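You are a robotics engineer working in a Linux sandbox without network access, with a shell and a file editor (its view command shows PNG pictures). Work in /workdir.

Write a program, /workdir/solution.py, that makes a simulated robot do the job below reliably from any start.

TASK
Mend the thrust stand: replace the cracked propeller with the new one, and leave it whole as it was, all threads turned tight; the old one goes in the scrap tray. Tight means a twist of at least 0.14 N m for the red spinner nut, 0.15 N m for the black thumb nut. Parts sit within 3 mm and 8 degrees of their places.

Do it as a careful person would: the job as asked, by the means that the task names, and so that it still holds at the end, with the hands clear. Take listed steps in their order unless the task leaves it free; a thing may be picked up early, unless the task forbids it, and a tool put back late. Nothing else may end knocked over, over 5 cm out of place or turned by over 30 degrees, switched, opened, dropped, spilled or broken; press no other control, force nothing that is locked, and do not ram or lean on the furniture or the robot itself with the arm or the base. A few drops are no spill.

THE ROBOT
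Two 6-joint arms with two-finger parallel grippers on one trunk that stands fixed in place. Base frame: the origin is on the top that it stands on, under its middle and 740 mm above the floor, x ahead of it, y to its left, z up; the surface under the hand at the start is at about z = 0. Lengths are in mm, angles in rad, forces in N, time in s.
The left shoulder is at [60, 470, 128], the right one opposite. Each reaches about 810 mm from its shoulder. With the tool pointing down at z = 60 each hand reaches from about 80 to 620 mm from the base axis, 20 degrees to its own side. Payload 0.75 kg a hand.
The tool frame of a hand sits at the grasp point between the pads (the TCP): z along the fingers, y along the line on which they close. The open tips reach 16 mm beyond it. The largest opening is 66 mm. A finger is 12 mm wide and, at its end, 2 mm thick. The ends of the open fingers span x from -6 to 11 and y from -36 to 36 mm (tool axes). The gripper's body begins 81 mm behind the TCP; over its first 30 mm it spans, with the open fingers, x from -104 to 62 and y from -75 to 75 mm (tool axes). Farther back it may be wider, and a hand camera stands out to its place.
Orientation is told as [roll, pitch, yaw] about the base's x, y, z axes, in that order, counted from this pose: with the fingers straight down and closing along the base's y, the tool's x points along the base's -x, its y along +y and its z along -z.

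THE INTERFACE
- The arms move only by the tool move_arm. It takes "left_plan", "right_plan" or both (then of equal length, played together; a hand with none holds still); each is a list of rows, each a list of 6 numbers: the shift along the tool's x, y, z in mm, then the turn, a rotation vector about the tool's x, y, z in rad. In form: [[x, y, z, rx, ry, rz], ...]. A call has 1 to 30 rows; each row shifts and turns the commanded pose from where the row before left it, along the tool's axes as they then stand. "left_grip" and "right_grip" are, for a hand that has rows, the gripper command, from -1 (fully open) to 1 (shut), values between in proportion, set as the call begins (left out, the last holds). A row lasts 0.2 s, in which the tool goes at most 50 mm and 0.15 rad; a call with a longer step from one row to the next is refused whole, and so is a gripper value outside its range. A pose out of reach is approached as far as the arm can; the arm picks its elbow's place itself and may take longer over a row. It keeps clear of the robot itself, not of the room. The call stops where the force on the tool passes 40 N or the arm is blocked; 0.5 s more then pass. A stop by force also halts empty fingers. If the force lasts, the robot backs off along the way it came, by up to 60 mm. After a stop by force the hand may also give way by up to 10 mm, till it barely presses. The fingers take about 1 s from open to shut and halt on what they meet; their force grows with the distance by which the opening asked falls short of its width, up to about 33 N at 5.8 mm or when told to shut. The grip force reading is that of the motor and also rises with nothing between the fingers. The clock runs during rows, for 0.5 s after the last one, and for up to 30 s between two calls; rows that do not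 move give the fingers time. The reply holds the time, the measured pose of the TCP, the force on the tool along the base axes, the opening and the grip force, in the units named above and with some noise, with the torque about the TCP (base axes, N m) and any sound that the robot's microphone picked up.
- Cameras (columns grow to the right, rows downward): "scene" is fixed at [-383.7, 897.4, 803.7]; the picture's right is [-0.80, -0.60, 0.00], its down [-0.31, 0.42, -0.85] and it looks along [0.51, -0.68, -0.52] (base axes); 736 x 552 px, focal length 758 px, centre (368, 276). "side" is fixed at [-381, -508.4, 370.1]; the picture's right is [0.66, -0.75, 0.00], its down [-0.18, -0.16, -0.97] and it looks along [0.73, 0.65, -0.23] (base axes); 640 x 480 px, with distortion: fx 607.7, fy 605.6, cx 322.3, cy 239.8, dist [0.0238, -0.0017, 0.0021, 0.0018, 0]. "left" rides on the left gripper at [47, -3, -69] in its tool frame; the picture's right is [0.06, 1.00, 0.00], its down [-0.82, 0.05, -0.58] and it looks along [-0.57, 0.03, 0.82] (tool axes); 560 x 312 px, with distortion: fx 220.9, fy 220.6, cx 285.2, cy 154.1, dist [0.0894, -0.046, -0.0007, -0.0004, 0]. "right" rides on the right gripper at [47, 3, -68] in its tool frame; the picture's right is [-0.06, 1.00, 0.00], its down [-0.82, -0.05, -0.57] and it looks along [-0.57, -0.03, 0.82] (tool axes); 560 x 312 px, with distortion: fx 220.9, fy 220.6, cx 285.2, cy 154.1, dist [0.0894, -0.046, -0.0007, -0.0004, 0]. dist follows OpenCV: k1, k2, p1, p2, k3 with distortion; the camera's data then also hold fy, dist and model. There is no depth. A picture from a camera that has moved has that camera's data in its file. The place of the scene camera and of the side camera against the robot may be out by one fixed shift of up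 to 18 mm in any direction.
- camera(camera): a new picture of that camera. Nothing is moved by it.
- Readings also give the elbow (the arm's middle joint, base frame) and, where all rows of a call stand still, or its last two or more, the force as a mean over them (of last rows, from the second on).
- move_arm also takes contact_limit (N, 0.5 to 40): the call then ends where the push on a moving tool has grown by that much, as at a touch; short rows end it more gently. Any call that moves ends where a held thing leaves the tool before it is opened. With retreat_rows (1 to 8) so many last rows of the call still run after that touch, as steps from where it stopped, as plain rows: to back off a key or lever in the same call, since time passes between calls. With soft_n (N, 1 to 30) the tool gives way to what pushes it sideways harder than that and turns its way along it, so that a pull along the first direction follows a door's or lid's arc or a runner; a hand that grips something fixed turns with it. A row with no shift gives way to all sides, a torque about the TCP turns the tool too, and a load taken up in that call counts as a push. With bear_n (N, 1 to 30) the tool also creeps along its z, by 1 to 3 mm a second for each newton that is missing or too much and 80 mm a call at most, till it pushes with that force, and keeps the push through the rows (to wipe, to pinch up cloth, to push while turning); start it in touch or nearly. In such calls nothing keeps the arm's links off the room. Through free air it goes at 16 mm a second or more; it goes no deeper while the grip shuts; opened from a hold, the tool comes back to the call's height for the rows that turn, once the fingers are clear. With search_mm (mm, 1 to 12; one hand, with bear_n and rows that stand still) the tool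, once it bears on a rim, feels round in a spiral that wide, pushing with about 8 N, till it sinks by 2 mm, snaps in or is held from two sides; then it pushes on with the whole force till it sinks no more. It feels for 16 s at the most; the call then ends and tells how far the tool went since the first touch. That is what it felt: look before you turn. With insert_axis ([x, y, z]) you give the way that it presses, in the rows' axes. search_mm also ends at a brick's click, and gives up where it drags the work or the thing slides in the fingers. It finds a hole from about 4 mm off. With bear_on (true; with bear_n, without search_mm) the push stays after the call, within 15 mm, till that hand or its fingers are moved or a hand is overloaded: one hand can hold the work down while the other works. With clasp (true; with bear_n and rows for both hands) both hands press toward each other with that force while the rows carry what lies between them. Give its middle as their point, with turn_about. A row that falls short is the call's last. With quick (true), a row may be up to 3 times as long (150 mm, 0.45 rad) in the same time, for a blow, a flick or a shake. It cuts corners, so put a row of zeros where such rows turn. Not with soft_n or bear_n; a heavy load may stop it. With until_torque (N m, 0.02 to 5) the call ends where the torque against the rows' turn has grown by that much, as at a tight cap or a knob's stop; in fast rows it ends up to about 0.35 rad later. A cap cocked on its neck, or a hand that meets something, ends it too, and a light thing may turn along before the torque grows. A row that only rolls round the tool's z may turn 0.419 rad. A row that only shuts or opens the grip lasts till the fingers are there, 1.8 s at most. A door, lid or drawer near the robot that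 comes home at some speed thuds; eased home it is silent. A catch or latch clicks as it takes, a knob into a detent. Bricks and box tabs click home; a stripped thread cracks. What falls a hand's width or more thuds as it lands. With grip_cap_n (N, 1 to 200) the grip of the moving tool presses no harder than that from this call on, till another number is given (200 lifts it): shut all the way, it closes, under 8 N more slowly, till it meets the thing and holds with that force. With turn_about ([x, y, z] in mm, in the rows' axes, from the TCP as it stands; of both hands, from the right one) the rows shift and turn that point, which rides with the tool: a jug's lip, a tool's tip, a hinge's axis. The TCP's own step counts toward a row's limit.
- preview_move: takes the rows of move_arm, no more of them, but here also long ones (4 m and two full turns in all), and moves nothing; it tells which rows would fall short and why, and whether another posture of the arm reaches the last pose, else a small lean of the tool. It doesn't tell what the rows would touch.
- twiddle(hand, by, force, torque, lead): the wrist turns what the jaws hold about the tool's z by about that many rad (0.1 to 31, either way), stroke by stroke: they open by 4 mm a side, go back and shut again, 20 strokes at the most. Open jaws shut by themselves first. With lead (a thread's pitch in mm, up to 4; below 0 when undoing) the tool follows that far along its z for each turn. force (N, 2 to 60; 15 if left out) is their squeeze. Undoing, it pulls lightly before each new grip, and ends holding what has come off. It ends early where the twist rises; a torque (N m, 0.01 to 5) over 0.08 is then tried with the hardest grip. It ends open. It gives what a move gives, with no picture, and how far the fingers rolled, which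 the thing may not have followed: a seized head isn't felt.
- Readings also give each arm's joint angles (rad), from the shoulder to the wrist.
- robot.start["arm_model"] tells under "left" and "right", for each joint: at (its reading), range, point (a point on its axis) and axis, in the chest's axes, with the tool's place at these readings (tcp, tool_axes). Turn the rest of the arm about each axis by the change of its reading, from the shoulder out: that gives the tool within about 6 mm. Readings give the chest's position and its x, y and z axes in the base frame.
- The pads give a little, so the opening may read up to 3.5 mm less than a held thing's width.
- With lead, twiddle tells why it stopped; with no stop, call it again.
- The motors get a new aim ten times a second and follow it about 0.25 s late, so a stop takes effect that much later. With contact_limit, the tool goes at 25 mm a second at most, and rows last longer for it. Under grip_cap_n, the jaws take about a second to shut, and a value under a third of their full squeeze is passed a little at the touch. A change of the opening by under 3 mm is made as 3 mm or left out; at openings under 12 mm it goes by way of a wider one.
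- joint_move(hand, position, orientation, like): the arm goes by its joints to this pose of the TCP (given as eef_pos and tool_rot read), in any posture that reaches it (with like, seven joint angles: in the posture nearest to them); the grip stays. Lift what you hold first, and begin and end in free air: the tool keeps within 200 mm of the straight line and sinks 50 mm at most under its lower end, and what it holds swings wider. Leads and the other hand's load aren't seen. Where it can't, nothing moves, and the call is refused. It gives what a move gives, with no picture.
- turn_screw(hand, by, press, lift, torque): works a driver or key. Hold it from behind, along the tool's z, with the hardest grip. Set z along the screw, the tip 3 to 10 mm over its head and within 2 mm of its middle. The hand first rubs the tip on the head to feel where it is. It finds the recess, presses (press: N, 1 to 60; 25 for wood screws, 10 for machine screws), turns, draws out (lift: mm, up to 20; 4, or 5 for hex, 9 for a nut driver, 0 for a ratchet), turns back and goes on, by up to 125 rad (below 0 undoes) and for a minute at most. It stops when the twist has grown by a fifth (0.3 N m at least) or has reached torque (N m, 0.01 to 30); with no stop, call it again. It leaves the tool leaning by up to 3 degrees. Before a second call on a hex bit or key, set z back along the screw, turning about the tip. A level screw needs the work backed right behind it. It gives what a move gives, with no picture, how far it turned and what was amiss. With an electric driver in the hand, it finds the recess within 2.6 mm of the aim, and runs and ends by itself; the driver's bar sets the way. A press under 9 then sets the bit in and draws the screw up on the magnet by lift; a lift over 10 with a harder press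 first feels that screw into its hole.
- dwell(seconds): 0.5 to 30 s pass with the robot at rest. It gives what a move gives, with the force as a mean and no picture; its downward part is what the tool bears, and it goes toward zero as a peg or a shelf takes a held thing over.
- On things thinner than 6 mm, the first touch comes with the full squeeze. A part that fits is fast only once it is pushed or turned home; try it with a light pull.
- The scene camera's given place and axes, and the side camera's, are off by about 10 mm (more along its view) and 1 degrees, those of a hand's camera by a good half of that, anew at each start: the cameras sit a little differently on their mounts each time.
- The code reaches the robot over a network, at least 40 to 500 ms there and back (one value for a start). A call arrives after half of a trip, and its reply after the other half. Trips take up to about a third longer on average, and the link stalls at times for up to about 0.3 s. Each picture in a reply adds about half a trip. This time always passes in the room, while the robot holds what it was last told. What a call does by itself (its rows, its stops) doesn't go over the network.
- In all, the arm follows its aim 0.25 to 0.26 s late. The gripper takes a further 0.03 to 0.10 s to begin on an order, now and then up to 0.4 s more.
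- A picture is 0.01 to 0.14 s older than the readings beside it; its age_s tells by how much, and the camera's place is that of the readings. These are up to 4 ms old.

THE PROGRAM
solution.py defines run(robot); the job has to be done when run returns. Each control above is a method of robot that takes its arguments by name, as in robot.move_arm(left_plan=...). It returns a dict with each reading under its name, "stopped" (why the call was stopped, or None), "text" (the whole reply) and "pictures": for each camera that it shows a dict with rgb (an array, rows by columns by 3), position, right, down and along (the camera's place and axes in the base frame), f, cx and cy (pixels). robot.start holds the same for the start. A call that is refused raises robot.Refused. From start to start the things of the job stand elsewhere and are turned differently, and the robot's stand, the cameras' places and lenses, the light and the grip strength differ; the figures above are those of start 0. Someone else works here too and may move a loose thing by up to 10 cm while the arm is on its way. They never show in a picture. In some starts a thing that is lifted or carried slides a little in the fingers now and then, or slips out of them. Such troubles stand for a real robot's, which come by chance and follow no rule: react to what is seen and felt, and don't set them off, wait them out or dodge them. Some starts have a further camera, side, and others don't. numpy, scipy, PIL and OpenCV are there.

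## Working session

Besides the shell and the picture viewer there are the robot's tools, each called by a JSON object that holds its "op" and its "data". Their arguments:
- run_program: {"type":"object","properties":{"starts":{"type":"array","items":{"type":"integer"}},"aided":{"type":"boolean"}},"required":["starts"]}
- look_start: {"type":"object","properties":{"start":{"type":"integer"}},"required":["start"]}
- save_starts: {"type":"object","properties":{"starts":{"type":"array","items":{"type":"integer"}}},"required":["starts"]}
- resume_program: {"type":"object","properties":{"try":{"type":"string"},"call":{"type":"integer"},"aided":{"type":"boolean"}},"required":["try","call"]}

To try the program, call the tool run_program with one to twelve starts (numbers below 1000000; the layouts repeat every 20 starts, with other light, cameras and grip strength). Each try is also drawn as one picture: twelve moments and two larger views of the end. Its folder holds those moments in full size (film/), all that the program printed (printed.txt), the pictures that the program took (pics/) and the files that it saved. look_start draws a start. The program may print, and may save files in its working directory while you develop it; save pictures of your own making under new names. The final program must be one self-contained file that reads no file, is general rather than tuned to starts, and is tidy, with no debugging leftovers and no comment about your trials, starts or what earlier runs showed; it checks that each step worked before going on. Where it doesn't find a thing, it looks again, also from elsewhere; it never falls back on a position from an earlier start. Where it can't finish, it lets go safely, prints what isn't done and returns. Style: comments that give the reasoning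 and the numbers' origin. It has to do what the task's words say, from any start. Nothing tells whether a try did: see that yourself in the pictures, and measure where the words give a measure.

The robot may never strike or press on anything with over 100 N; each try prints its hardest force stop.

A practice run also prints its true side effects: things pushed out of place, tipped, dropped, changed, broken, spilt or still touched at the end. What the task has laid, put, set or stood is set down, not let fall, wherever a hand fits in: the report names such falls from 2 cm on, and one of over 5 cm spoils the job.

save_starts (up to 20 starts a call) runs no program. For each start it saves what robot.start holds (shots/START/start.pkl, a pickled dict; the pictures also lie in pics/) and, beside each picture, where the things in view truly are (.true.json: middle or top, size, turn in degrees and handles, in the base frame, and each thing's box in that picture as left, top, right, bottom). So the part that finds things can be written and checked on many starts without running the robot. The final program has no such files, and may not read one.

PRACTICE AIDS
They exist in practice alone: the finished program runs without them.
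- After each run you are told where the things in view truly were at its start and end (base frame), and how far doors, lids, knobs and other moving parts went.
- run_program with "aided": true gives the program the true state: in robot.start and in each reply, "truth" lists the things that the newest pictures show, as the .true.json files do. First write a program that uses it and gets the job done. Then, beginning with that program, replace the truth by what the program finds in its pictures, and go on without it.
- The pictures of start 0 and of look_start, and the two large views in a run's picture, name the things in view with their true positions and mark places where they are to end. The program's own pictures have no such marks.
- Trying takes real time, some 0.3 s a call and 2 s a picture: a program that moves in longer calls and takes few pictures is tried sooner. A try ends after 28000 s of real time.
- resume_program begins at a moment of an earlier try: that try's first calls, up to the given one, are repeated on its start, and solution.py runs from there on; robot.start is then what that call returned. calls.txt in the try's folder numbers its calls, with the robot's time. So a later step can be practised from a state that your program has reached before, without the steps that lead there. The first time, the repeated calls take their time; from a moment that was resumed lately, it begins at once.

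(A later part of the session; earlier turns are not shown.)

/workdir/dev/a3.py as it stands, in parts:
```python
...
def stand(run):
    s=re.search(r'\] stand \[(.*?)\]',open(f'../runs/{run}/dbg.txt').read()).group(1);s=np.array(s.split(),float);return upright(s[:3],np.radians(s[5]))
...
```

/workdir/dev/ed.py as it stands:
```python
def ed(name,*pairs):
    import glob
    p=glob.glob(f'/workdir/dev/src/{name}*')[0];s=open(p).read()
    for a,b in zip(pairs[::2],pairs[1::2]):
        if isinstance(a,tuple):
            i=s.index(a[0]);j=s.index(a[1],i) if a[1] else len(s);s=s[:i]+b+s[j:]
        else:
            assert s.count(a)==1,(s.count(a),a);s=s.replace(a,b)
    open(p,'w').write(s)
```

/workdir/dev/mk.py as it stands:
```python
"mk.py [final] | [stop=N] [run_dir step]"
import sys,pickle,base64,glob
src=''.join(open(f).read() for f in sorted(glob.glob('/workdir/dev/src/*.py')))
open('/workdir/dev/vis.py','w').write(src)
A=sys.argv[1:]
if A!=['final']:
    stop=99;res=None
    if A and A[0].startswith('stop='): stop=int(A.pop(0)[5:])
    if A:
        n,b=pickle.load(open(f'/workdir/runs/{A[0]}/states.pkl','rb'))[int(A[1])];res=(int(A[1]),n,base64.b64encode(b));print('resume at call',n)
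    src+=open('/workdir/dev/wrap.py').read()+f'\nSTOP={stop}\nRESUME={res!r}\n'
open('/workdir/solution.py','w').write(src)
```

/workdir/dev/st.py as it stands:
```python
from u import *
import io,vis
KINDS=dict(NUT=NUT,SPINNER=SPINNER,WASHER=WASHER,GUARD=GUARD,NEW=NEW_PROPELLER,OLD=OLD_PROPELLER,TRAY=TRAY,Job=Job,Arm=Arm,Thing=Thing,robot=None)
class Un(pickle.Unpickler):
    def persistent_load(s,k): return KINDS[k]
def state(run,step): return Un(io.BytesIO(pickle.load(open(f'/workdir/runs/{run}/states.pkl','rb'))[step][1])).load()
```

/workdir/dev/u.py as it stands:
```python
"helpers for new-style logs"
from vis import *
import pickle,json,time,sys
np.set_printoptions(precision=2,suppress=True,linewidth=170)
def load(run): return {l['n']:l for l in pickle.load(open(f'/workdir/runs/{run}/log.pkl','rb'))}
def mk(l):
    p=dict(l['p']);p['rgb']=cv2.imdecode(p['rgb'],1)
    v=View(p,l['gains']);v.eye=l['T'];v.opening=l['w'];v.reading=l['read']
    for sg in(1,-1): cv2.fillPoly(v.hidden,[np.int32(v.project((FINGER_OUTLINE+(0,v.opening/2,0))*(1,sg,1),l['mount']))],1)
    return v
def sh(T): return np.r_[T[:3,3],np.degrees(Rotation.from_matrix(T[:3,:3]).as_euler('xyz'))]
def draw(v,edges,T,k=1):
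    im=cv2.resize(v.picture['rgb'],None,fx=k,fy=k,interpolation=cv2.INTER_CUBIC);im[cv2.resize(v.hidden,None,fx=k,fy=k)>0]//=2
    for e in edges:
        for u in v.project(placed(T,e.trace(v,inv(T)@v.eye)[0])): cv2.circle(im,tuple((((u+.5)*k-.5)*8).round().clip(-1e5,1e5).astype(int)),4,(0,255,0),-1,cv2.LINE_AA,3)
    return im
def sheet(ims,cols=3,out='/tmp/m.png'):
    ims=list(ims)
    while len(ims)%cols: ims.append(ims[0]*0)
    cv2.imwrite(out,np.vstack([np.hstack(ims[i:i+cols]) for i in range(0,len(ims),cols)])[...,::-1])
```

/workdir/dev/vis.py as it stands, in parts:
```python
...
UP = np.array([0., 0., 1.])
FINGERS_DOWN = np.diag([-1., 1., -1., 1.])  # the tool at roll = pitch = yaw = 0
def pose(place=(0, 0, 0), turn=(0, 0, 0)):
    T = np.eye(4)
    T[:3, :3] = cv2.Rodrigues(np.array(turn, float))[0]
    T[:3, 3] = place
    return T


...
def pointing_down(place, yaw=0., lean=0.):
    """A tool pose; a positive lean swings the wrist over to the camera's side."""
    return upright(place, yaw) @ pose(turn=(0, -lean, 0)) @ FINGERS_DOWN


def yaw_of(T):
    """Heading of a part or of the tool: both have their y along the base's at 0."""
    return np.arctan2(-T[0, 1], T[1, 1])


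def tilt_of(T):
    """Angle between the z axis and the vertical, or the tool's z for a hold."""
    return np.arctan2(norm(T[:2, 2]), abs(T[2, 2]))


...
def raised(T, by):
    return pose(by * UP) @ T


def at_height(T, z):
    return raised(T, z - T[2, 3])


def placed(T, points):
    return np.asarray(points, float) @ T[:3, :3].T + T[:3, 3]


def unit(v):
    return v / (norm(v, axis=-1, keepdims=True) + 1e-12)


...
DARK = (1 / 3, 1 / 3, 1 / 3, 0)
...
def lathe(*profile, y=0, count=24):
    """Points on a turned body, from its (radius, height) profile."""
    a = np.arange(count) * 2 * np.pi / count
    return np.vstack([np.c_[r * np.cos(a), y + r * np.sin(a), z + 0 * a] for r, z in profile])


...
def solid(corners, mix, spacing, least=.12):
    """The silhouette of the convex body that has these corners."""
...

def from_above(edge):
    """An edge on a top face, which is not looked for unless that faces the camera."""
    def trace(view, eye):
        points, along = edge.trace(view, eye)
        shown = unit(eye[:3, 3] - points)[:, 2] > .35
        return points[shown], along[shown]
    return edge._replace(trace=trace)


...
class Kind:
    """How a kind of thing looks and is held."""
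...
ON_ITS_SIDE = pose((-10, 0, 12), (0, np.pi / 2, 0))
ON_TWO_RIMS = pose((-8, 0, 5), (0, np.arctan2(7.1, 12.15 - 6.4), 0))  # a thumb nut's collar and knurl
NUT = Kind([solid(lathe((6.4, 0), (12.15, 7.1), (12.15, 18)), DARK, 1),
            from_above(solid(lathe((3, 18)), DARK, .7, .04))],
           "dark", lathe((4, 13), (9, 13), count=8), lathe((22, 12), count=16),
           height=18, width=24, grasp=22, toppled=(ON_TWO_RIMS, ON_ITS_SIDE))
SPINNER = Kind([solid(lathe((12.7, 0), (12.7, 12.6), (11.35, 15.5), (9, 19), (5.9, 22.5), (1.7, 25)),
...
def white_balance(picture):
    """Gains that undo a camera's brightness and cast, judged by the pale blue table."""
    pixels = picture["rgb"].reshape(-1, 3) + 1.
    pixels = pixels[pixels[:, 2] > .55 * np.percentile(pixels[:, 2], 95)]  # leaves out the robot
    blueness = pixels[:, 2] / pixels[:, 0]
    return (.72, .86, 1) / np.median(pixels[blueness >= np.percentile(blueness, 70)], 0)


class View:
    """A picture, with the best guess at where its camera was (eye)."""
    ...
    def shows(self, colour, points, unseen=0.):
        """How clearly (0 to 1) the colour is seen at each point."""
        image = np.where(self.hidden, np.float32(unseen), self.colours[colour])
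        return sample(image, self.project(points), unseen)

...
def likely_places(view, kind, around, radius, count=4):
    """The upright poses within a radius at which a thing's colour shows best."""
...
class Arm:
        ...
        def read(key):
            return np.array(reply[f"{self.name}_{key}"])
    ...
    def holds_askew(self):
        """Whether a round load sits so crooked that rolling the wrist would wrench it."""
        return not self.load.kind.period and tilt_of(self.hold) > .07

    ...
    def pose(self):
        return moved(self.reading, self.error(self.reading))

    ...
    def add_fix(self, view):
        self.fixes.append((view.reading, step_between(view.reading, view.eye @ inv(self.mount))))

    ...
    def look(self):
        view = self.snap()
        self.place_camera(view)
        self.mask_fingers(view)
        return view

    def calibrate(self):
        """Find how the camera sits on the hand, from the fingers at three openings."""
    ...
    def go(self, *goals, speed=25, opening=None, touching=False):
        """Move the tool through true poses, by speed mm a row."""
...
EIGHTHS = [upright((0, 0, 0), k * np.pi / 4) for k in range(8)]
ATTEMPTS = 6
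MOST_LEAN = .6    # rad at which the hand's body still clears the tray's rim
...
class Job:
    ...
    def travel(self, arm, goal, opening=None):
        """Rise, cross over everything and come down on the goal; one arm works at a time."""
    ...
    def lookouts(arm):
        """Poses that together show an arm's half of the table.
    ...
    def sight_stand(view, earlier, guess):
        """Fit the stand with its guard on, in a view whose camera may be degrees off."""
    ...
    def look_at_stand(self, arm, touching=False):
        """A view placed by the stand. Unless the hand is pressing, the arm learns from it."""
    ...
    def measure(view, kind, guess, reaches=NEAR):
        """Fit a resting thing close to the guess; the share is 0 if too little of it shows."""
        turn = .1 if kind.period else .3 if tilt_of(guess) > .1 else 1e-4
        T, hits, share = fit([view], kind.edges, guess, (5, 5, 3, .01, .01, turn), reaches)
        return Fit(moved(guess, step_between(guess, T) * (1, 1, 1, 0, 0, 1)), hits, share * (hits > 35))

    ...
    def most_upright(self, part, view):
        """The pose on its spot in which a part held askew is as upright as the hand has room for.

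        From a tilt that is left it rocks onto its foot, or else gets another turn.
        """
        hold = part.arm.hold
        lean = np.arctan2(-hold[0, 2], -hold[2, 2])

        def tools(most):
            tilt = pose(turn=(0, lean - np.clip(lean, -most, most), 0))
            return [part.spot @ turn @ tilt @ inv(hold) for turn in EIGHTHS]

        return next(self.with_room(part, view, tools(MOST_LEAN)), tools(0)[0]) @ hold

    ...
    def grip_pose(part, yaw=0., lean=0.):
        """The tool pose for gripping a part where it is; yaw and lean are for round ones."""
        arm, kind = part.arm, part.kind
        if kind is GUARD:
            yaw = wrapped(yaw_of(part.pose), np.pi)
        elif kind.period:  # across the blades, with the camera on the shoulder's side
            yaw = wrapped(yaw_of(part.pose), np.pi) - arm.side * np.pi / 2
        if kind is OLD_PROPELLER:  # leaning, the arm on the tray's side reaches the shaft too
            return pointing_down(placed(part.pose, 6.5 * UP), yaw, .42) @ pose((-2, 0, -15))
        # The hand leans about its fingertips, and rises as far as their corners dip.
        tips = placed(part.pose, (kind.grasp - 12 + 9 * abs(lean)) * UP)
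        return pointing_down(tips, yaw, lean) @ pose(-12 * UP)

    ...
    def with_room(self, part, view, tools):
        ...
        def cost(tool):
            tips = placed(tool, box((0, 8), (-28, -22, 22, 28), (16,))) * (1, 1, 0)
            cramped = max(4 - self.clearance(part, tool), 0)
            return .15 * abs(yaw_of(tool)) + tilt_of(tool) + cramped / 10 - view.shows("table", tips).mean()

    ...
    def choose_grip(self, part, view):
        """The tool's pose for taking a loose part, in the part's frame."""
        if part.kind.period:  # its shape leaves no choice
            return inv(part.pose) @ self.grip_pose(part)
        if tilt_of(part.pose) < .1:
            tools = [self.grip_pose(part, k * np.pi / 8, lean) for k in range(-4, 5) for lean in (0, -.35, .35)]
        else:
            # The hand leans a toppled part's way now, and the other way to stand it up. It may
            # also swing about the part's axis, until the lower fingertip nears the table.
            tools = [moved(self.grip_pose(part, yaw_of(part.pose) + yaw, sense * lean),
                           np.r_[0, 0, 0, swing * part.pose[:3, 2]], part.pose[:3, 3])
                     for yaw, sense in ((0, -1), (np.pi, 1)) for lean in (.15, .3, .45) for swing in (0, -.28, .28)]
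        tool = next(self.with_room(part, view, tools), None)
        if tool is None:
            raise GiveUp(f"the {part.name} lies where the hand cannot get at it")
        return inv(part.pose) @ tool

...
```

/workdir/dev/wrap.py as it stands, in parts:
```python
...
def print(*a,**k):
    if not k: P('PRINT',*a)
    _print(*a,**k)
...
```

```bash
cd /workdir/dev; export OMP_NUM_THREADS=1 OPENBLAS_NUM_THREADS=1; python - <<'E'
from ed import ed
ed('a_','''    """Angle between the z axis and the vertical, or the tool's z for a hold."""
    return np.arctan2(norm(T[:2, 2]), abs(T[2, 2]))''','''    """Angle between a pose's z axis and straight up."""
    return np.arctan2(norm(T[:2, 2]), T[2, 2])''')
ed('b_','''def from_above(edge):
    """An edge on a top face, which is not looked for unless that faces the camera."""
''','''def on_face(edge, normal):
    """An edge on a flat face, which is not looked for unless that faces the camera."""
''','shown = unit(eye[:3, 3] - points)[:, 2] > .35','shown = unit(eye[:3, 3] - points) @ normal > .35',
'''NUT = Kind([solid(lathe((6.4, 0), (12.15, 7.1), (12.15, 18)), DARK, 1),
            from_above(solid(lathe((3, 18)), DARK, .7, .04))],''','''UPSIDE_DOWN = pose((0, 0, 18), (0, np.pi, 0))
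NUT = Kind([solid(lathe((6.4, 0), (12.15, 7.1), (12.15, 18)), DARK, 1)]
           + [on_face(solid(lathe((3, z)), DARK, .7, .04), normal) for z, normal in ((18, UP), (0, -UP))],''',
'toppled=(ON_TWO_RIMS, ON_ITS_SIDE))','toppled=(ON_TWO_RIMS, ON_ITS_SIDE, UPSIDE_DOWN))')
ed('d_','tilt_of(self.hold)','tilt_of(FINGERS_DOWN @ self.hold)')
ed('e_','''            return .15 * abs(yaw_of(tool)) + tilt_of(tool) + cramped / 10 - view.shows("table", tips).mean()''',
'''            turned = .15 * abs(yaw_of(tool)) + tilt_of(tool @ FINGERS_DOWN)
            return turned + cramped / 10 - view.shows("table", tips).mean()''',
'''        return pointing_down(tips, yaw, lean) @ pose(-12 * UP)''','''        tips[2] = max(tips[2], 4 + 9 * abs(lean)) if lean else tips[2]
        return pointing_down(tips, yaw, lean) @ pose(-12 * UP)''',
'''        else:
            # The hand leans a toppled''','''        elif tilt_of(part.pose) > 3:  # twice the lean is past the 1.06 rad at which a nut tips onto its side
            tools = [self.grip_pose(part, k * np.pi / 8, sense * MOST_LEAN) for k in range(-4, 5) for sense in (1, -1)]
        else:
            # The hand leans a toppled''',
'''            tilt = pose(turn=(0, lean - np.clip(lean, -most, most), 0))
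''','''            tilt = pose(turn=(0, lean - np.clip(lean, -most, most), 0))
            tilt = raised(tilt, -placed(tilt, body)[:, 2].min())
''','''        hold = part.arm.hold
        lean =''','''        hold, radius = part.arm.hold, part.kind.width / 2
        body = lathe((radius, 0), (radius, part.kind.height))
        lean =''','ATTEMPTS = 6','ATTEMPTS = 8')
E
python mk.py
cat > t4.py <<'E'
from st import *
import glob,re,os
def hyp(v,around):
    g=likely_places(v,NUT,at_height(around,0),60)[:2];s=''
    for nm,T in(('up',np.eye(4)),('rims',ON_TWO_RIMS),('side',ON_ITS_SIDE),('down',UPSIDE_DOWN)):
        f=max((Job.measure(v,NUT,x@t@T) for x in g for t in (EIGHTHS if nm in('rims','side') else EIGHTHS[:1])),key=lambda f:f.share)
        s+=f' | {nm} {f.share:.2f} dz {f.pose[2,3]-T[2,3]:5.1f}'+(f' yaw {np.degrees(yaw_of(f.pose)):4.0f}' if nm in('rims','side') else '')
    return s
if __name__=='__main__':
  for d in sorted(glob.glob('../runs/04[0-7]_*')+glob.glob('../runs/039_*'))[int(sys.argv[1])::2]:
    run=os.path.basename(d)
    if not os.path.exists(d+'/log.pkl'): continue
    t=open(d+'/dbg.txt').read();L=load(run)
    for n,p in re.findall(r'\[(\d+) \d+\] found \w+ thumb nut \[(.*?)\]',t):
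        p=[float(x) for x in p.split()];print(run,n,np.round(p[2:]),hyp(mk(L[int(n)]),pose(p[:3])),flush=True)
E
(timeout 560 python t4.py 0 > /tmp/o0 &  timeout 560 python t4.py 1 > /tmp/o1; wait); cat /tmp/o0 /tmp/o1 | sed 's/_start/ /;s/  */ /g' | sort | awk '{print}' > /tmp/o; wc -l /tmp/o; grep -v "up 0.9" /tmp/o; grep "up 0.9" /tmp/o | sed 's/.*| up/up/' | awk '{print $2,$4,$(NF-2),$NF}' | sort -k3 -n | tail -8;  grep "up 0.9" /tmp/o | sed 's/.*| up/up/' | awk '{print $4}' | sort -n | sed -n '1p;2p;$p'
```

```text
94 /tmp/o
039 163 574 [1. 0. 0. 0.] | up 0.65 dz 1.3 | rims 0.95 dz 0.5 yaw -12 | side 0.65 dz -0.3 yaw 7 | down 0.53 dz 1.3
039 163 589 [1. 0. 0. 0.] | up 0.62 dz 1.3 | rims 0.96 dz 0.7 yaw -16 | side 0.65 dz 0.3 yaw -0 | down 0.51 dz 1.3
039 163 604 [ 1. 0. 0. -0.] | up 0.62 dz 1.3 | rims 0.98 dz 0.7 yaw -18 | side 0.64 dz 0.3 yaw -52 | down 0.51 dz 1.2
039 163 619 [ 1. 0. 0. -0.] | up 0.61 dz 1.3 | rims 0.93 dz 0.7 yaw -13 | side 0.63 dz -0.3 yaw 8 | down 0.51 dz 1.4
039 163 634 [ 1. 0. 0. -0.] | up 0.62 dz 1.3 | rims 0.94 dz 1.1 yaw -15 | side 0.64 dz 0.3 yaw -49 | down 0.51 dz 1.1
040 163 567 [ 5. 0. 51. -16.] | up 0.46 dz 0.4 | rims 0.94 dz 0.1 yaw -17 | side 0.89 dz -0.1 yaw -12 | down 0.41 dz 1.2
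041 163 567 [ 5. -0. 51. -19.] | up 0.45 dz 0.5 | rims 0.95 dz 0.2 yaw -16 | side 0.90 dz -0.1 yaw -13 | down 0.41 dz 1.4
043 169 140 [ 7. 0. 51. 51.] | up 0.57 dz 0.1 | rims 0.80 dz 0.3 yaw 54 | side 0.73 dz -1.0 yaw -99 | down 0.53 dz 1.0
043 180 562 [-1. 0. 0. 0.] | up 0.71 dz -0.9 | rims 0.51 dz -0.6 yaw 172 | side 0.55 dz 0.6 yaw 135 | down 0.55 dz 1.4
044 169 130 [ 11. -178. 90. 0.] | up 0.52 dz -0.3 | rims 0.52 dz -0.2 yaw 179 | side 0.81 dz -1.2 yaw 179 | down 0.55 dz 0.1
044 169 132 [ 10. -179. 90. 0.] | up 0.44 dz -0.2 | rims 0.46 dz -1.7 yaw 176 | side 0.92 dz -2.0 yaw 179 | down 0.43 dz 0.7
045 169 130 [ 11. -178. 90. 0.] | up 0.53 dz -0.5 | rims 0.52 dz -0.4 yaw 179 | side 0.83 dz -1.5 yaw 178 | down 0.55 dz -0.0
045 169 132 [ 10. -179. 90. 0.] | up 0.46 dz -0.2 | rims 0.47 dz -1.3 yaw 177 | side 0.93 dz -1.8 yaw 179 | down 0.44 dz 0.9
045 169 151 [12. 46. 90. 0.] | up 0.81 dz 1.0 | rims 0.85 dz 0.9 yaw 136 | side 0.80 dz 0.2 yaw -48 | down 0.00 dz 0.7
045 169 154 [ 9. 50. 90. 0.] | up 0.40 dz -0.7 | rims 0.88 dz -2.3 yaw -63 | side 0.92 dz -2.9 yaw -51 | down 0.47 dz -1.3
046 169 130 [ 11. -180. 90. 0.] | up 0.53 dz -0.2 | rims 0.52 dz -0.8 yaw 179 | side 0.84 dz -2.1 yaw 178 | down 0.55 dz 0.2
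046 169 132 [ 10. -179. 90. 0.] | up 0.45 dz -0.2 | rims 0.46 dz -1.5 yaw 176 | side 0.92 dz -1.8 yaw 179 | down 0.43 dz 0.7
046 169 726 [ 4. 0. 51. 174.] | up 0.69 dz 0.4 | rims 0.96 dz -1.1 yaw 174 | side 0.65 dz 0.2 yaw 2 | down 0.61 dz 3.3
0.97 -0.7 0.79 3.2
0.98 -1.5 0.79 3.0
0.96 -1.6 0.80 2.7
0.97 -1.3 0.80 2.9
0.97 -1.7 0.80 2.8
0.95 -1.7 0.81 2.0
0.95 -0.5 0.88 0.7
0.96 -1.1 0.91 0.2
-3.0
-1.7
1.9
```

```bash
cd /workdir/dev; python - <<'E'
import os
pics=sorted(int(f.split('_')[0]) for f in os.listdir('../runs/049_start199/pics') if f.endswith('png') and not f.startswith('000'))
cams=[int(l.split()[0]) for l in open('../runs/049_start199/calls.txt') if 'camera' in l]
print(len(pics),len(cams));d=dict(zip(pics,cams));print(d[717],d[722],d[725])
E
cat > p199.py <<'E'

RESUME=(11,CALL,RESUME[2]);PATCH='''
a=job.right;a.command=a.reading;pic=RB.camera(camera='right')['pictures']['right'];a.gains=white_balance(pic)
a.told_mount=inv(a.reading)@View(pic,a.gains).told;a.mount=a.told_mount;a.fixes=[];job.active=a
a.go(job.lookouts(a)[1]);a.calibrate()
for y in (70,150):
    job.travel(a,pointing_down(placed(job.stand,(-25,-y,170))),66);v=a.look();f=job.sight_stand(v,None,job.stand);v.eye=job.stand@inv(f.pose)@v.eye;a.add_fix(v)
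job.travel(a,pointing_down(placed(job.stand,(0,-112,146))),66);job.look_at_stand(a)
'''
E
```

```text
206 206
660 665 668
```

```bash
cd /workdir/dev; python mk.py 048_start179 11; sed 's/CALL/665/' p199.py >> ../solution.py
```

```text
resume at call 637
```

{"op": "resume_program", "data": {"try": "049_start199", "call": 665}}

```text
start 199: the program ran to its end; ended at 1270 s after 221 calls; force stops 0; side effects: none; picture: runs/050_start199/film.png
truly, at the start (base frame, mm): new propeller middle [315.0, -275.0, 23.0], turned -86.0 degrees; propeller washer middle [315.0, 0.0, 65.0], turned -90.0 degrees; yellow wire guard middle [315.0, 0.0, 77.0], turned -90.0 degrees; red spinner nut middle [315.0, 0.0, 82.0], turned -90.0 degrees; black thumb nut middle [315.0, 112.0, 83.0], turned -90.0 degrees; black thumb nut middle [315.0, -112.0, 83.0], turned -90.0 degrees; cracked propeller middle [315.0, 0.0, 55.0], turned -90.0 degrees; scrap top [339.0, 234.0, 4.0], turned 10.0 degrees; scrap tray middle [339.0, 234.0, 14.0], turned 10.0 degrees; thrust stand leaflet middle [643.0, 20.0, 133.0], turned -87.0 degrees
truly, at the end (base frame, mm): new propeller middle [315.0, 0.0, 55.0], turned -90.0 degrees; propeller washer middle [315.0, 0.0, 65.0], turned -89.0 degrees; yellow wire guard middle [315.0, 0.0, 77.0], turned -90.0 degrees; red spinner nut middle [315.0, 0.0, 82.0], turned -111.0 degrees; black thumb nut middle [315.0, 112.0, 83.0], turned -32.0 degrees; black thumb nut middle [315.0, -112.0, 83.0], turned 174.0 degrees; cracked propeller middle [340.0, 235.0, 9.0], turned 10.0 degrees; scrap top [339.0, 234.0, 4.0], turned 10.0 degrees; scrap tray middle [339.0, 234.0, 14.0], turned 10.0 degrees; bench power supply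 middle [400.0, -520.0, 45.0], turned -90.0 degrees
right thumb nut: it sits askew in the fingers
right thumb nut: it sits askew in the fingers
right thumb nut: it sits askew in the fingers
The propeller is replaced and all three nuts are tight.
end 886 1270.0 real 750
```

```bash
cd /workdir/dev; grep -v "measure\| go \|standfit\|fix " ../runs/050_start199/dbg.txt | cut -c1-170 | grep -v "closed.*\[ *-*0\.[0-9 ]" ; grep -A14 "== park" ../runs/050_start199/dbg.txt | grep " go " | cut -c1-170; cat > t1.py <<'E'
from u import *
L=load('050_start199');ims=[]
for n in sorted(L)[6:6+30]:
    im=mk(L[n]).picture['rgb'][20:260,140:420].copy();cv2.putText(im,str(n),(5,20),0,.6,(255,0,0),2);ims.append(im)
sheet(ims,6)
E
python t1.py
```

```text
[673 982] calib right [ 0.25  3.34  7.18 -0.   -0.12  0.36] hits 361 share 0.95
[675 985] sight [317.4   8.4   1.2   0.9  -1.7  -0.6] (np.float64(490.2922979530107), np.float64(0.6045527718286199))
[677 988] sight [312.9   4.3   0.4  -0.2  -0.1   0.7] (np.float64(272.6340175813706), np.float64(0.6058533724030457))
[679 990] ######## step 11 right thumb nut
[681 993] == pick_up right thumb nut
[683 996] found right thumb nut [ 164.6 -145.7   17.   180.     0.   -45.7] 
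[686 999] found right thumb nut [ 163.8 -144.2   17.2 -180.     0.  -134.3] 
[687 999]    !! ['every row is in reach'] None
[687 999] GRIP right thumb nut [ 157.  -144.2   19.3   -0.   -34.4    0. ] clear 52
[690 1004]    confirm right thumb nut True 
[692 1006]    confirm right thumb nut True 
[695 1010]    closed right thumb nut 21.3 32.7 [  -5.2    0.     5.2 -179.8  -34.4  180. ] 
[699 1014]    hold right thumb nut [  -5.7   -0.3    5.7 -179.7  -34.9  180. ] hits 5 share 0.08 world [-156.8 -145.8   36.9 -179.9   -0.5 -176. ] 
[699 1014] == put_on right thumb nut
[699 1014] PRINT right thumb nut: it sits askew in the fingers
[699 1014] == park right thumb nut
[699 1014] spot right thumb nut [ 210. -145.]
[703 1018]    !! ['every row is in reach'] None
[706 1023]    hold right thumb nut [  -5.7   -0.3    5.9 -179.7  -35.3  180. ] hits 44 share 0.79 world [-105.3 -148.1   46.8  179.5  -70.1  135.1] 
[717 1035]    confirm right thumb nut False 
[720 1040] found right thumb nut [ 211.9 -142.3   10.7 -134.6   90.     0. ] 
[720 1040] == pick_up right thumb nut
[722 1042] found right thumb nut [ 212.4 -142.2   10.1 -135.2   90.     0. ] 
[723 1042]    !! ['every row is in reach'] None
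[723 1042] GRIP right thumb nut [ 203.1 -133.    22.    -0.    -8.6  -44.8] clear 5
[726 1047]    confirm right thumb nut True 
[728 1048]    confirm right thumb nut True 
[732 1054]    closed right thumb nut 21.3 33.0 [-11.6   0.   13.9  -0.  -81.5  -0. ] 
[736 1058]    hold right thumb nut [-11.5   0.   13.7  -0.  -81.4   0. ] hits 7 share 0.07 world [-103.6 -144.    31.8   71.9  -89.6 -117.8] 
[736 1058] == put_on right thumb nut
[736 1058] PRINT right thumb nut: it sits askew in the fingers
[736 1058] == park right thumb nut
[736 1058] spot right thumb nut [ 210. -145.]
[740 1062]    !! ['every row is in reach'] None
[743 1067]    hold right thumb nut [-11.4   0.   13.5   0.4 -81.5  -0.3] hits 82 share 0.93 world [-105.2 -148.3   38.2   -0.   -47.   -45.5] 
[755 1081]    confirm right thumb nut True 
[755 1081] == pick_up right thumb nut
[758 1085] found right thumb nut [ 209.1 -137.9    5.1    0.    51.   132.9] 
[759 1085]    !! ['every row is in reach'] None
[759 1085] GRIP right thumb nut [ 201.9 -130.1   24.1    0.    -8.6  -47.1] clear 3
[762 1091]    confirm right thumb nut True 
[764 1092]    confirm right thumb nut True 
[768 1097]    closed right thumb nut 21.3 33.1 [ -8.    0.   20.    0.1 -42.5   0. ] 
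[772 1101]    hold right thumb nut [ -8.8  -0.3  20.5   0.4 -42.5  -0.3] hits 4 share 0.05 world [-106.1 -140.8   23.5   -0.2  -51.   -46.5] 
[772 1101] == put_on right thumb nut
[772 1101] PRINT right thumb nut: it sits askew in the fingers
[772 1101] == park right thumb nut
[772 1101] spot right thumb nut [ 210. -145.]
[776 1106]    !! ['every row is in reach'] None
[779 1110]    hold right thumb nut [ -8.9  -0.3  20.5   0.4 -42.8  -0.3] hits 59 share 0.68 world [-105.8 -147.7   30.9    0.2   -8.2  -45.3] 
[791 1124]    confirm right thumb nut True 
[791 1124] == pick_up right thumb nut
[794 1129] found right thumb nut [ 211.1 -138.8   -0.8    0.     0.   -42.5] 
[795 1129]    !! ['every row is in reach'] None
[795 1129] GRIP right thumb nut [ 211.1 -138.8   21.2    0.     0.     0. ] clear 6
[798 1133]    confirm right thumb nut True 
[800 1134]    confirm right thumb nut True 
[807 1142]    hold right thumb nut [ 0.2 -0.  22.5  0.   0.4  0. ] hits 64 share 0.85 world [-104.5 -142.3   18.9    0.3    0.4   -0.5] 
[807 1142] == put_on right thumb nut
[812 1148]    hold right thumb nut [ 0.4 -0.  25.5 -0.1  1.1  0. ] hits 62 share 0.82 world [   1.2 -112.    97.4    0.1    0.8   -0.4] 
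[817 1154] ENTER right thumb nut True [  -0.4 -111.7   79.9   -0.2    0.2    0.4]
[817 1154] == screw_on right thumb nut
[818 1156]    turn 2.0 twist 0.01 w 21.3 [ 314.7 -106.2  104.8    1.3    0.3 -110.9] [1.3, 0.1, 6.4] 
[820 1158]    comes_up False
[827 1169]    turn 2.0 twist 0.03 w 22.8 [ 314.7 -107.2  101.2   -0.1   -0.1  112.7] [2.7, 1.9, 0.0] 
[828 1171]    turn 2.0 twist 0.03 w 22.8 [ 314.7 -107.2  100.8    0.     0.    -1.7] [0.9, 1.0, 0.5] 
[829 1173]    turn 1.9 twist 0.07 w 22.8 [ 314.7 -106.9  100.7   -0.1    0.  -112.1] [0.1, -0.1, 1.3] 
[833 1181]    turn 2.0 twist 0.07 w 21.3 [ 314.6 -106.6  100.6    0.2   -0.4  111.7] [0.8, -0.2, -0.1] 
[834 1183]    turn 2.0 twist 0.05 w 21.3 [ 315.5 -107.1  100.3    0.1    0.1   -2.8] [-0.3, -0.2, 0.7] 
[835 1185]    turn 1.9 twist 0.03 w 21.3 [ 314.7 -107.4  100.    -0.1   -0.2 -112.2] [-2.5, -0.6, 0.6] 
[838 1192]    closed right thumb nut 22.8 32.7 [-1.1  0.  22.1 -0.4 -0.1 -0. ] 
[839 1194]    turn 2.0 twist 0.04 w 22.8 [ 315.1 -107.6   99.5    0.3   -0.2  111.7] [-2.0, -3.3, 0.3] 
[840 1195]    turn 2.0 twist 0.06 w 22.8 [ 314.5 -107.2   99.3    0.1    0.4   -2.6] [-2.0, -2.2, -0.2] 
[841 1197]    turn 1.9 twist 0.04 w 22.8 [ 315.2 -106.8   99.    -0.4    0.1 -112.2] [-1.0, -2.1, 1.9] 
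[847 1208]    turn 2.0 twist 0.02 w 21.3 [ 314.9 -107.1   98.9    0.1   -0.1  111.3] [0.5, 0.8, 2.4] 
[848 1210]    turn 2.0 twist 0.03 w 21.3 [ 314.9 -107.1   98.5    0.1    0.1   -3.1] [0.2, -1.1, 3.0] 
[849 1211]    turn 1.9 twist 0.04 w 21.3 [ 314.9 -107.1   98.2   -0.1    0.  -112.1] [-0.2, -2.3, 3.3] 
[852 1218]    closed right thumb nut 22.8 33.2 [-1.8  0.  21.5 -0.2 -0.5 -0. ] 
[853 1220]    turn 2.0 twist 0.07 w 22.8 [ 315.2 -108.    97.    -0.1   -0.   112. ] [-1.6, -3.6, 3.8] 
[854 1222]    turn 2.0 twist 0.06 w 22.8 [ 313.7 -107.    96.7    0.2    0.1   -2.4] [-1.9, -2.6, 1.3] 
[855 1224]    turn 1.9 twist 0.03 w 22.8 [ 315.2 -105.9   96.5    0.1    0.6 -112.4] [0.1, -0.4, 0.5] 
[861 1234]    turn 2.0 twist 0.07 w 21.3 [ 314.6 -106.3   96.    -0.5   -0.2  112. ] [0.9, 0.3, 1.4] 
[862 1235]    turn 0.4 twist 0.07 w 21.3 [ 314.9 -106.2   96.    -0.4   -0.4   88.9] [-0.5, 1.1, 1.5] 
[863 1236]    turn 0.4 twist 0.05 w 21.3 [ 315.1 -106.2   95.9   -0.2   -0.6   65.8] [2.1, 0.6, 0.6] 
[864 1237]    turn 0.4 twist 0.03 w 21.3 [ 315.2 -106.7   95.9    0.    -0.6   43.2] [0.5, 0.9, -0.1] 
[865 1238]    turn 0.4 twist 0.04 w 21.3 [ 315.4 -106.9   95.8    0.2   -0.5   20.1] [1.3, 0.3, 1.0] 
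[866 1239]    turn 0.4 twist 0.09 w 21.3 [ 315.4 -107.1   95.8    0.3   -0.4   -2.8] [-0.3, 0.2, 1.5] 
[867 1240]    turn 0.4 twist 0.08 w 21.3 [ 315.3 -107.4   95.6    0.4   -0.3  -26. ] [0.4, 0.4, 1.6] 
[868 1241]    turn 0.4 twist 0.06 w 21.3 [ 315.2 -107.6   95.5    0.4   -0.1  -48.6] [-0.2, -0.9, 1.0] 
[869 1242]    turn 0.4 twist 0.07 w 21.3 [ 315.  -107.7   95.4    0.3    0.   -71.8] [0.1, -2.2, 0.3] 
[870 1243]    turn 0.4 twist 0.06 w 21.3 [ 314.6 -107.8   95.4    0.2    0.2  -94.5] [-0.1, -1.7, -0.9] 
[871 1244]    turn 0.3 twist 0.08 w 21.3 [ 314.4 -107.7   95.3    0.1    0.2 -112.3] [-1.1, -1.0, 0.4] 
[877 1254]    turn 0.4 twist 0.07 w 22.8 [ 313.9 -107.4   96.3    0.    -0.2 -156.8] [-1.1, 1.1, -0.5] 
[878 1255]    turn 0.4 twist 0.26 w 22.8 [ 313.8 -107.1   96.2    0.1   -0.  -179.6] [-0.4, 0.5, 0.2] 
[879 1256]    turn 0.1 twist 0.34 w 22.8 [ 313.7 -106.9   96.3    0.     0.   172.1] [-0.4, 0.7, 0.2] 
[882 1260] PRINT The propeller is replaced and all three nuts are tight.
[700 1016]       go r [ 150.4 -143.3  153.    -0.4  -34.3    4.9] e [ 0.1 -1.7 -0.8] [-0.1  0.1 -0.2] F [-0.2, 0.1, -1.4] w 21.3 
[701 1018]       go r [ 210. -145.  153.    0.    0.    0.] e [-2.1 -0.1 -1.9] [0.  0.3 0.3] F [-0.8, -3.2, -2.0] w 21.3 
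[704 1021]       go r [ 209.2 -143.8  153.    -0.1   34.4  -44.8] e [-0.2  2.1  1.5] [ 0.3  0.4 -0.1] F [2.1, 2.7, 0.1] w 21.3 
[705 1023]       go r [ 209.2 -143.8   53.5   -0.1   34.4  -44.8] e [-0.4  0.4  1.4] [0.4 0.2 0.2] F [-1.0, 0.8, 0.6] w 21.3 
[707 1025]       go r [ 209.2 -143.8   41.7   -0.2   33.9  -44.8] e [0.8 0.8 0.2] [ 0.2  0.2 -0.1] F [1.0, -0.5, 1.0] w 21.3 
[708 1026]       go r [ 209.2 -143.8   33.7   -0.2   33.9  -44.8] e [0.5 0.2 0. ] [ 0.  -0.1 -0.3] F [1.2, 0.5, 0.9] w 21.3 
[709 1027]       go r [ 209.2 -143.8   29.7   -0.2   33.9  -44.8] e [ 0.2  0.2 -0.1] [ 0.1 -0.   0. ] F [1.2, 0.5, 0.9] w 21.3 
[710 1028]       go r [ 209.2 -143.8   26.7   -0.2   33.9  -44.8] e [0.2 0.6 0. ] [ 0.1 -0.  -0.2] F [0.2, 0.1, 1.7] w 21.3 
[711 1029]       go r [ 209.2 -143.8   24.2   -0.2   33.9  -44.8] e [0.1 0.3 0.1] [ 0.  0. -0.] F [0.2, 1.0, 1.5] w 21.3 
[712 1030]       go r [ 209.2 -143.8   21.7   -0.2   33.9  -44.8] e [0.3 0.5 0.3] [ 0.1 -0.   0. ] F [0.5, -0.3, 1.6] w 21.3 
[713 1031]       go r [ 209.2 -143.8   18.7   -0.2   33.9  -44.8] e [0.2 0.8 2.4] [ 0.3 -0.1  0.1] F [0.5, -2.7, 6.6] w 21.3 
[737 1060]       go r [ 201.6 -131.5  153.     0.3   -8.4  -45.2] e [ 0.1 -1.1  0.2] [-0.  -0.1 -0.1] F [-0.4, 0.0, -1.5] w 21.3 
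[738 1062]       go r [ 210. -145.  153.    0.    0.    0.] e [-0.3  1.8  0.9] [0.5 0.2 0.2] F [0.5, 2.4, 0.1] w 21.3 
[741 1065]       go r [ 208.7 -143.7  153.    -0.    34.4  -45. ] e [-0.4  0.4  0.8] [0.1 0.3 0.2] F [1.7, 2.2, -0.6] w 21.3 
[742 1067]       go r [ 208.7 -143.7   54.5   -0.    34.4  -45. ] e [-0.6 -0.1  1. ] [0.2 0.2 0.1] F [0.2, 0.1, 2.7] w 21.3 
[744 1069]       go r [ 208.7 -143.8   42.4    0.1   34.5  -45. ] e [0.8 0.8 0.6] [-0.  -0.2  0.2] F [-0.2, 0.3, 1.7] w 21.3 
[745 1070]       go r [ 208.7 -143.8   34.4    0.1   34.5  -45. ] e [-0.   0.6  0.3] [0.2 0.  0. ] F [0.3, 0.4, 1.3] w 21.3 
[746 1071]       go r [ 208.7 -143.8   30.4    0.1   34.5  -45. ] e [-0.1  0.3 -0.5] [ 0.2  0.  -0.2] F [-0.4, 0.5, 0.9] w 21.3 
[747 1072]       go r [ 208.7 -143.8   27.4    0.1   34.5  -45. ] e [-0.8 -0.5 -0.8] [-0.2  0.2 -0.1] F [-1.4, -0.6, 0.6] w 21.3 
[748 1073]       go r [ 208.7 -143.8   24.9    0.1   34.5  -45. ] e [ 0.4  0.2 -0.7] [-0.  -0.2  0. ] F [0.3, 0.6, 1.8] w 21.3 
[749 1074]       go r [ 208.7 -143.8   22.4    0.1   34.5  -45. ] e [ 0.1  0.3 -0.4] [ 0.1 -0.2  0.1] F [1.2, 0.2, 0.6] w 21.3 
[750 1075]       go r [ 208.7 -143.8   19.4    0.1   34.5  -45. ] e [0.3 0.4 1.2] [ 0.2 -0.2  0.1] F [0.3, -0.8, 4.0] w 21.3 
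[773 1103]       go r [ 200.4 -129.1  153.     0.2   -8.4  -45.9] e [-0.1 -0.7 -0.4] [-0.1  0.1 -0. ] F [-0.2, 0.0, -1.7] w 21.3 
[774 1106]       go r [ 210. -145.  153.    0.    0.    0.] e [-0.4  1.4  1.4] [0.4 0.  0.1] F [0.8, 4.1, 0.3] w 21.3 
[777 1109]       go r [ 213.1 -147.9  153.     0.3   34.4  -45. ] e [0.1 0.2 1.2] [ 0.  -0.2  0.2] F [2.5, 2.1, 0.5] w 21.3 
[778 1110]       go r [ 213.1 -147.9   51.5    0.3   34.4  -45. ] e [-0.8  0.5  1.1] [0.4 0.1 0.4] F [0.0, 0.9, 1.9] w 21.3 
[780 1112]       go r [ 213.2 -147.9   39.6    0.3   34.7  -45. ] e [-0.4  1.8 -0.3] [0.  0.2 0.1] F [0.6, 0.1, 0.3] w 21.3 
[781 1114]       go r [ 213.2 -147.9   31.6    0.3   34.7  -45. ] e [0.3 0.4 0.2] [-0. -0. -0.] F [0.5, 1.0, 0.7] w 21.3 
[782 1115]       go r [ 213.2 -147.9   27.6    0.3   34.7  -45. ] e [-0.5  0.   0.1] [-0.2  0.1 -0. ] F [-0.4, 0.2, 1.3] w 21.3 
[783 1116]       go r [ 213.2 -147.9   24.6    0.3   34.7  -45. ] e [-0.5 -0.2  0.4] [-0.1  0.1 -0.1] F [0.2, -0.2, 1.0] w 21.3 
[784 1117]       go r [ 213.2 -147.9   22.1    0.3   34.7  -45. ] e [-0.1  0.   0.1] [-0.2  0.2 -0.1] F [0.3, 0.2, 0.3] w 21.3 
[785 1118]       go r [ 213.2 -147.9   19.6    0.3   34.7  -45. ] e [0.5 0.7 0.7] [-0.1  0.  -0.1] F [0.8, 0.5, 1.4] w 21.3 
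[786 1119]       go r [ 213.2 -147.9   16.6    0.3   34.7  -45. ] e [0.  0.3 2.3] [ 0.1  0.1 -0.1] F [0.1, -1.0, 4.8] w 21.3 
```

View /tmp/m.png

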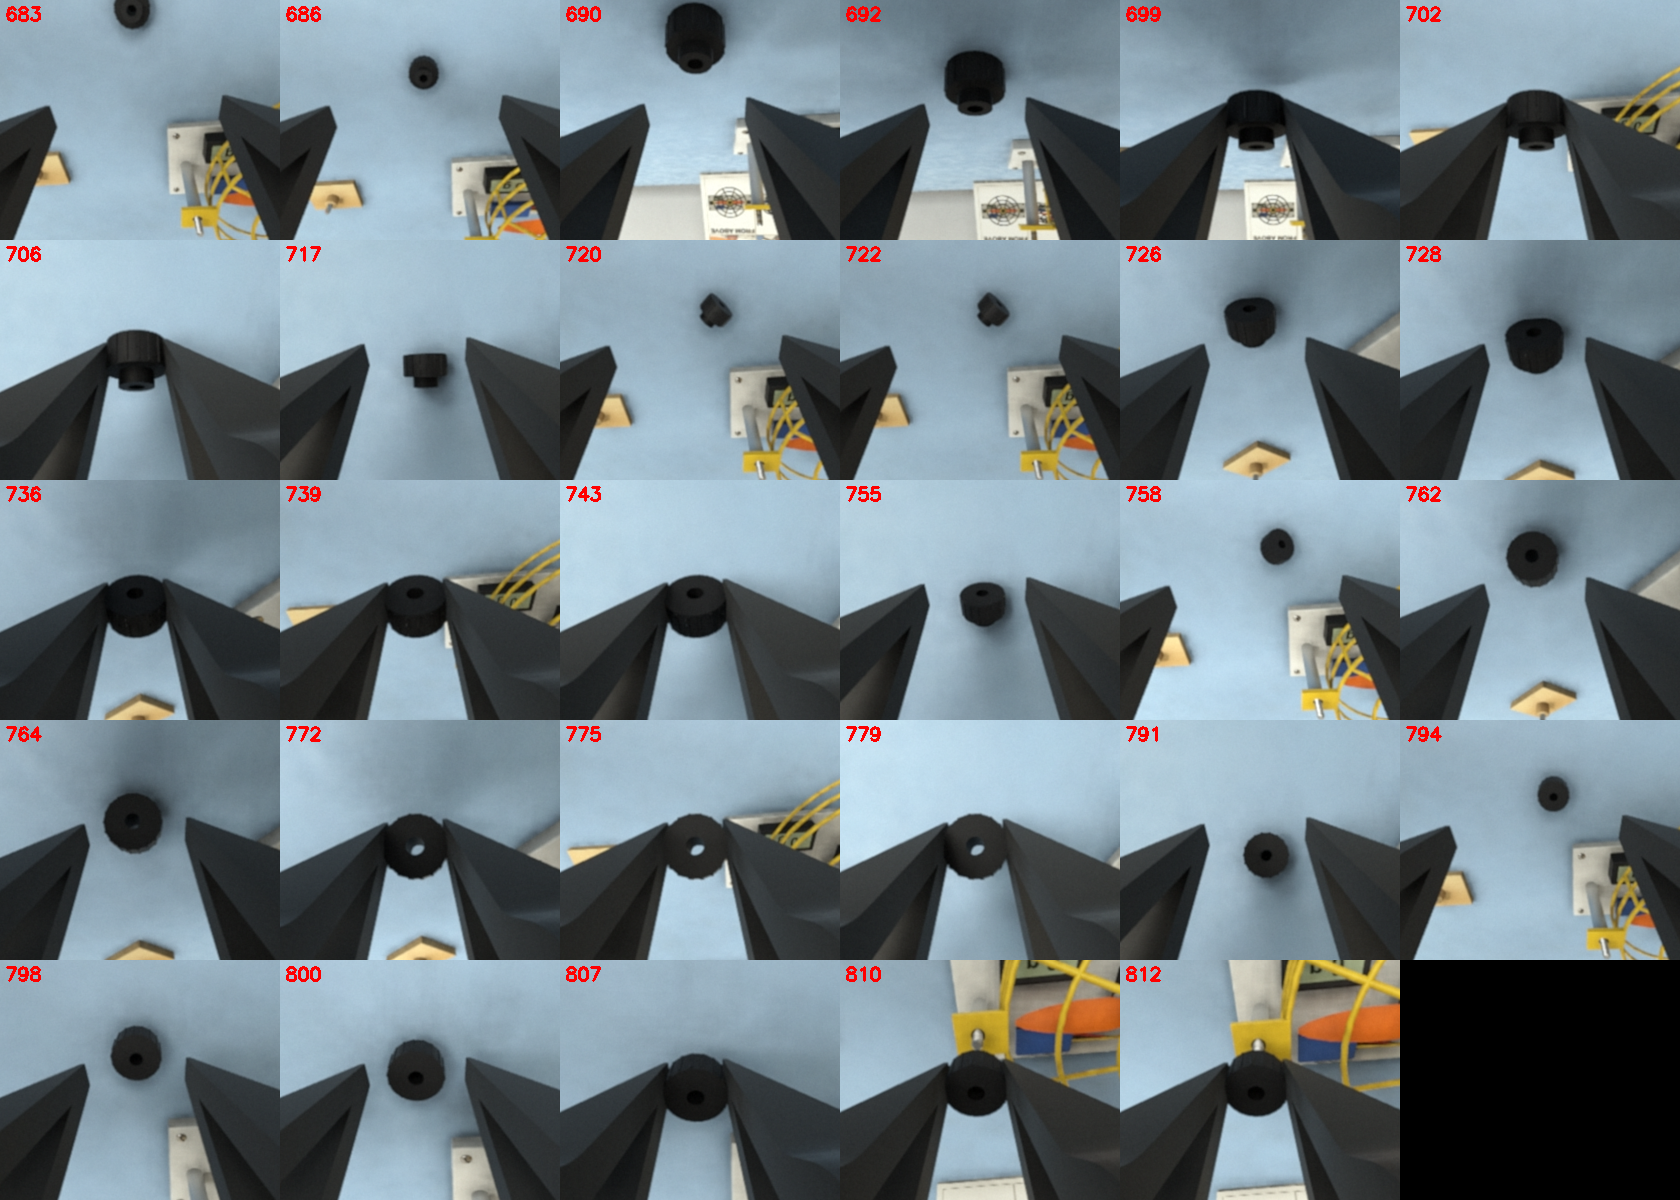

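```bash
cd /workdir/dev; python - <<'E'
from ed import ed
ed('e_','''        tips[2] = max(tips[2], 4 + 9 * abs(lean)) if lean else tips[2]
''','',
'''        elif tilt_of(part.pose) > 3:  # twice the lean is past the 1.06 rad at which a nut tips onto its side
            tools = [self.grip_pose(part, k * np.pi / 8, sense * MOST_LEAN) for k in range(-4, 5) for sense in (1, -1)]
''','''        elif tilt_of(part.pose) > 3:
            # A nut on its head tips onto its side from 1.06 rad on: the most lean, one way now and
            # the other to set it down, gets it there. The fingertips stay 2 mm over the table.
            tools = [pointing_down(placed(part.pose, 8 * UP), k * np.pi / 8, lean) @ pose(-12 * UP)
                     for k in range(-4, 5) for lean in (-MOST_LEAN, MOST_LEAN)]
''')
E
python mk.py 048_start179 11; sed 's/CALL/665/' p199.py >> ../solution.py
```

```text
resume at call 637
```

{"op": "resume_program", "data": {"try": "049_start199", "call": 665}}

```text
start 199: the program ran to its end; ended at 1402 s after 332 calls; force stops 0; side effects: none; picture: runs/051_start199/film.png
truly, at the start (base frame, mm): new propeller middle [315.0, -275.0, 23.0], turned -86.0 degrees; propeller washer middle [315.0, 0.0, 65.0], turned -90.0 degrees; yellow wire guard middle [315.0, 0.0, 77.0], turned -90.0 degrees; red spinner nut middle [315.0, 0.0, 82.0], turned -90.0 degrees; black thumb nut middle [315.0, 112.0, 83.0], turned -90.0 degrees; black thumb nut middle [315.0, -112.0, 83.0], turned -90.0 degrees; cracked propeller middle [315.0, 0.0, 55.0], turned -90.0 degrees; scrap top [339.0, 234.0, 4.0], turned 10.0 degrees; scrap tray middle [339.0, 234.0, 14.0], turned 10.0 degrees; thrust stand leaflet middle [643.0, 20.0,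 133.0], turned -87.0 degrees
truly, at the end (base frame, mm): new propeller middle [315.0, 0.0, 55.0], turned -90.0 degrees; propeller washer middle [315.0, 0.0, 65.0], turned -89.0 degrees; yellow wire guard middle [315.0, 0.0, 77.0], turned -90.0 degrees; red spinner nut middle [315.0, 0.0, 82.0], turned -111.0 degrees; black thumb nut middle [315.0, 112.0, 83.0], turned -32.0 degrees; black thumb nut middle [315.0, -112.0, 83.0], turned 173.0 degrees; cracked propeller middle [340.0, 235.0, 9.0], turned 10.0 degrees; scrap top [339.0, 234.0, 4.0], turned 10.0 degrees; scrap tray middle [339.0, 234.0, 14.0], turned 10.0 degrees; bench power supply middle [400.0, -520.0, 45.0], turned -90.0 degrees
right thumb nut: it sits askew in the fingers
right thumb nut: it sits askew in the fingers
right thumb nut: it sits askew in the fingers
right thumb nut: it sits askew in the fingers
right thumb nut: it sits askew in the fingers
right thumb nut: it sits askew in the fingers
The propeller is replaced and all three nuts are tight.
end 997 1401.8 real 935
```

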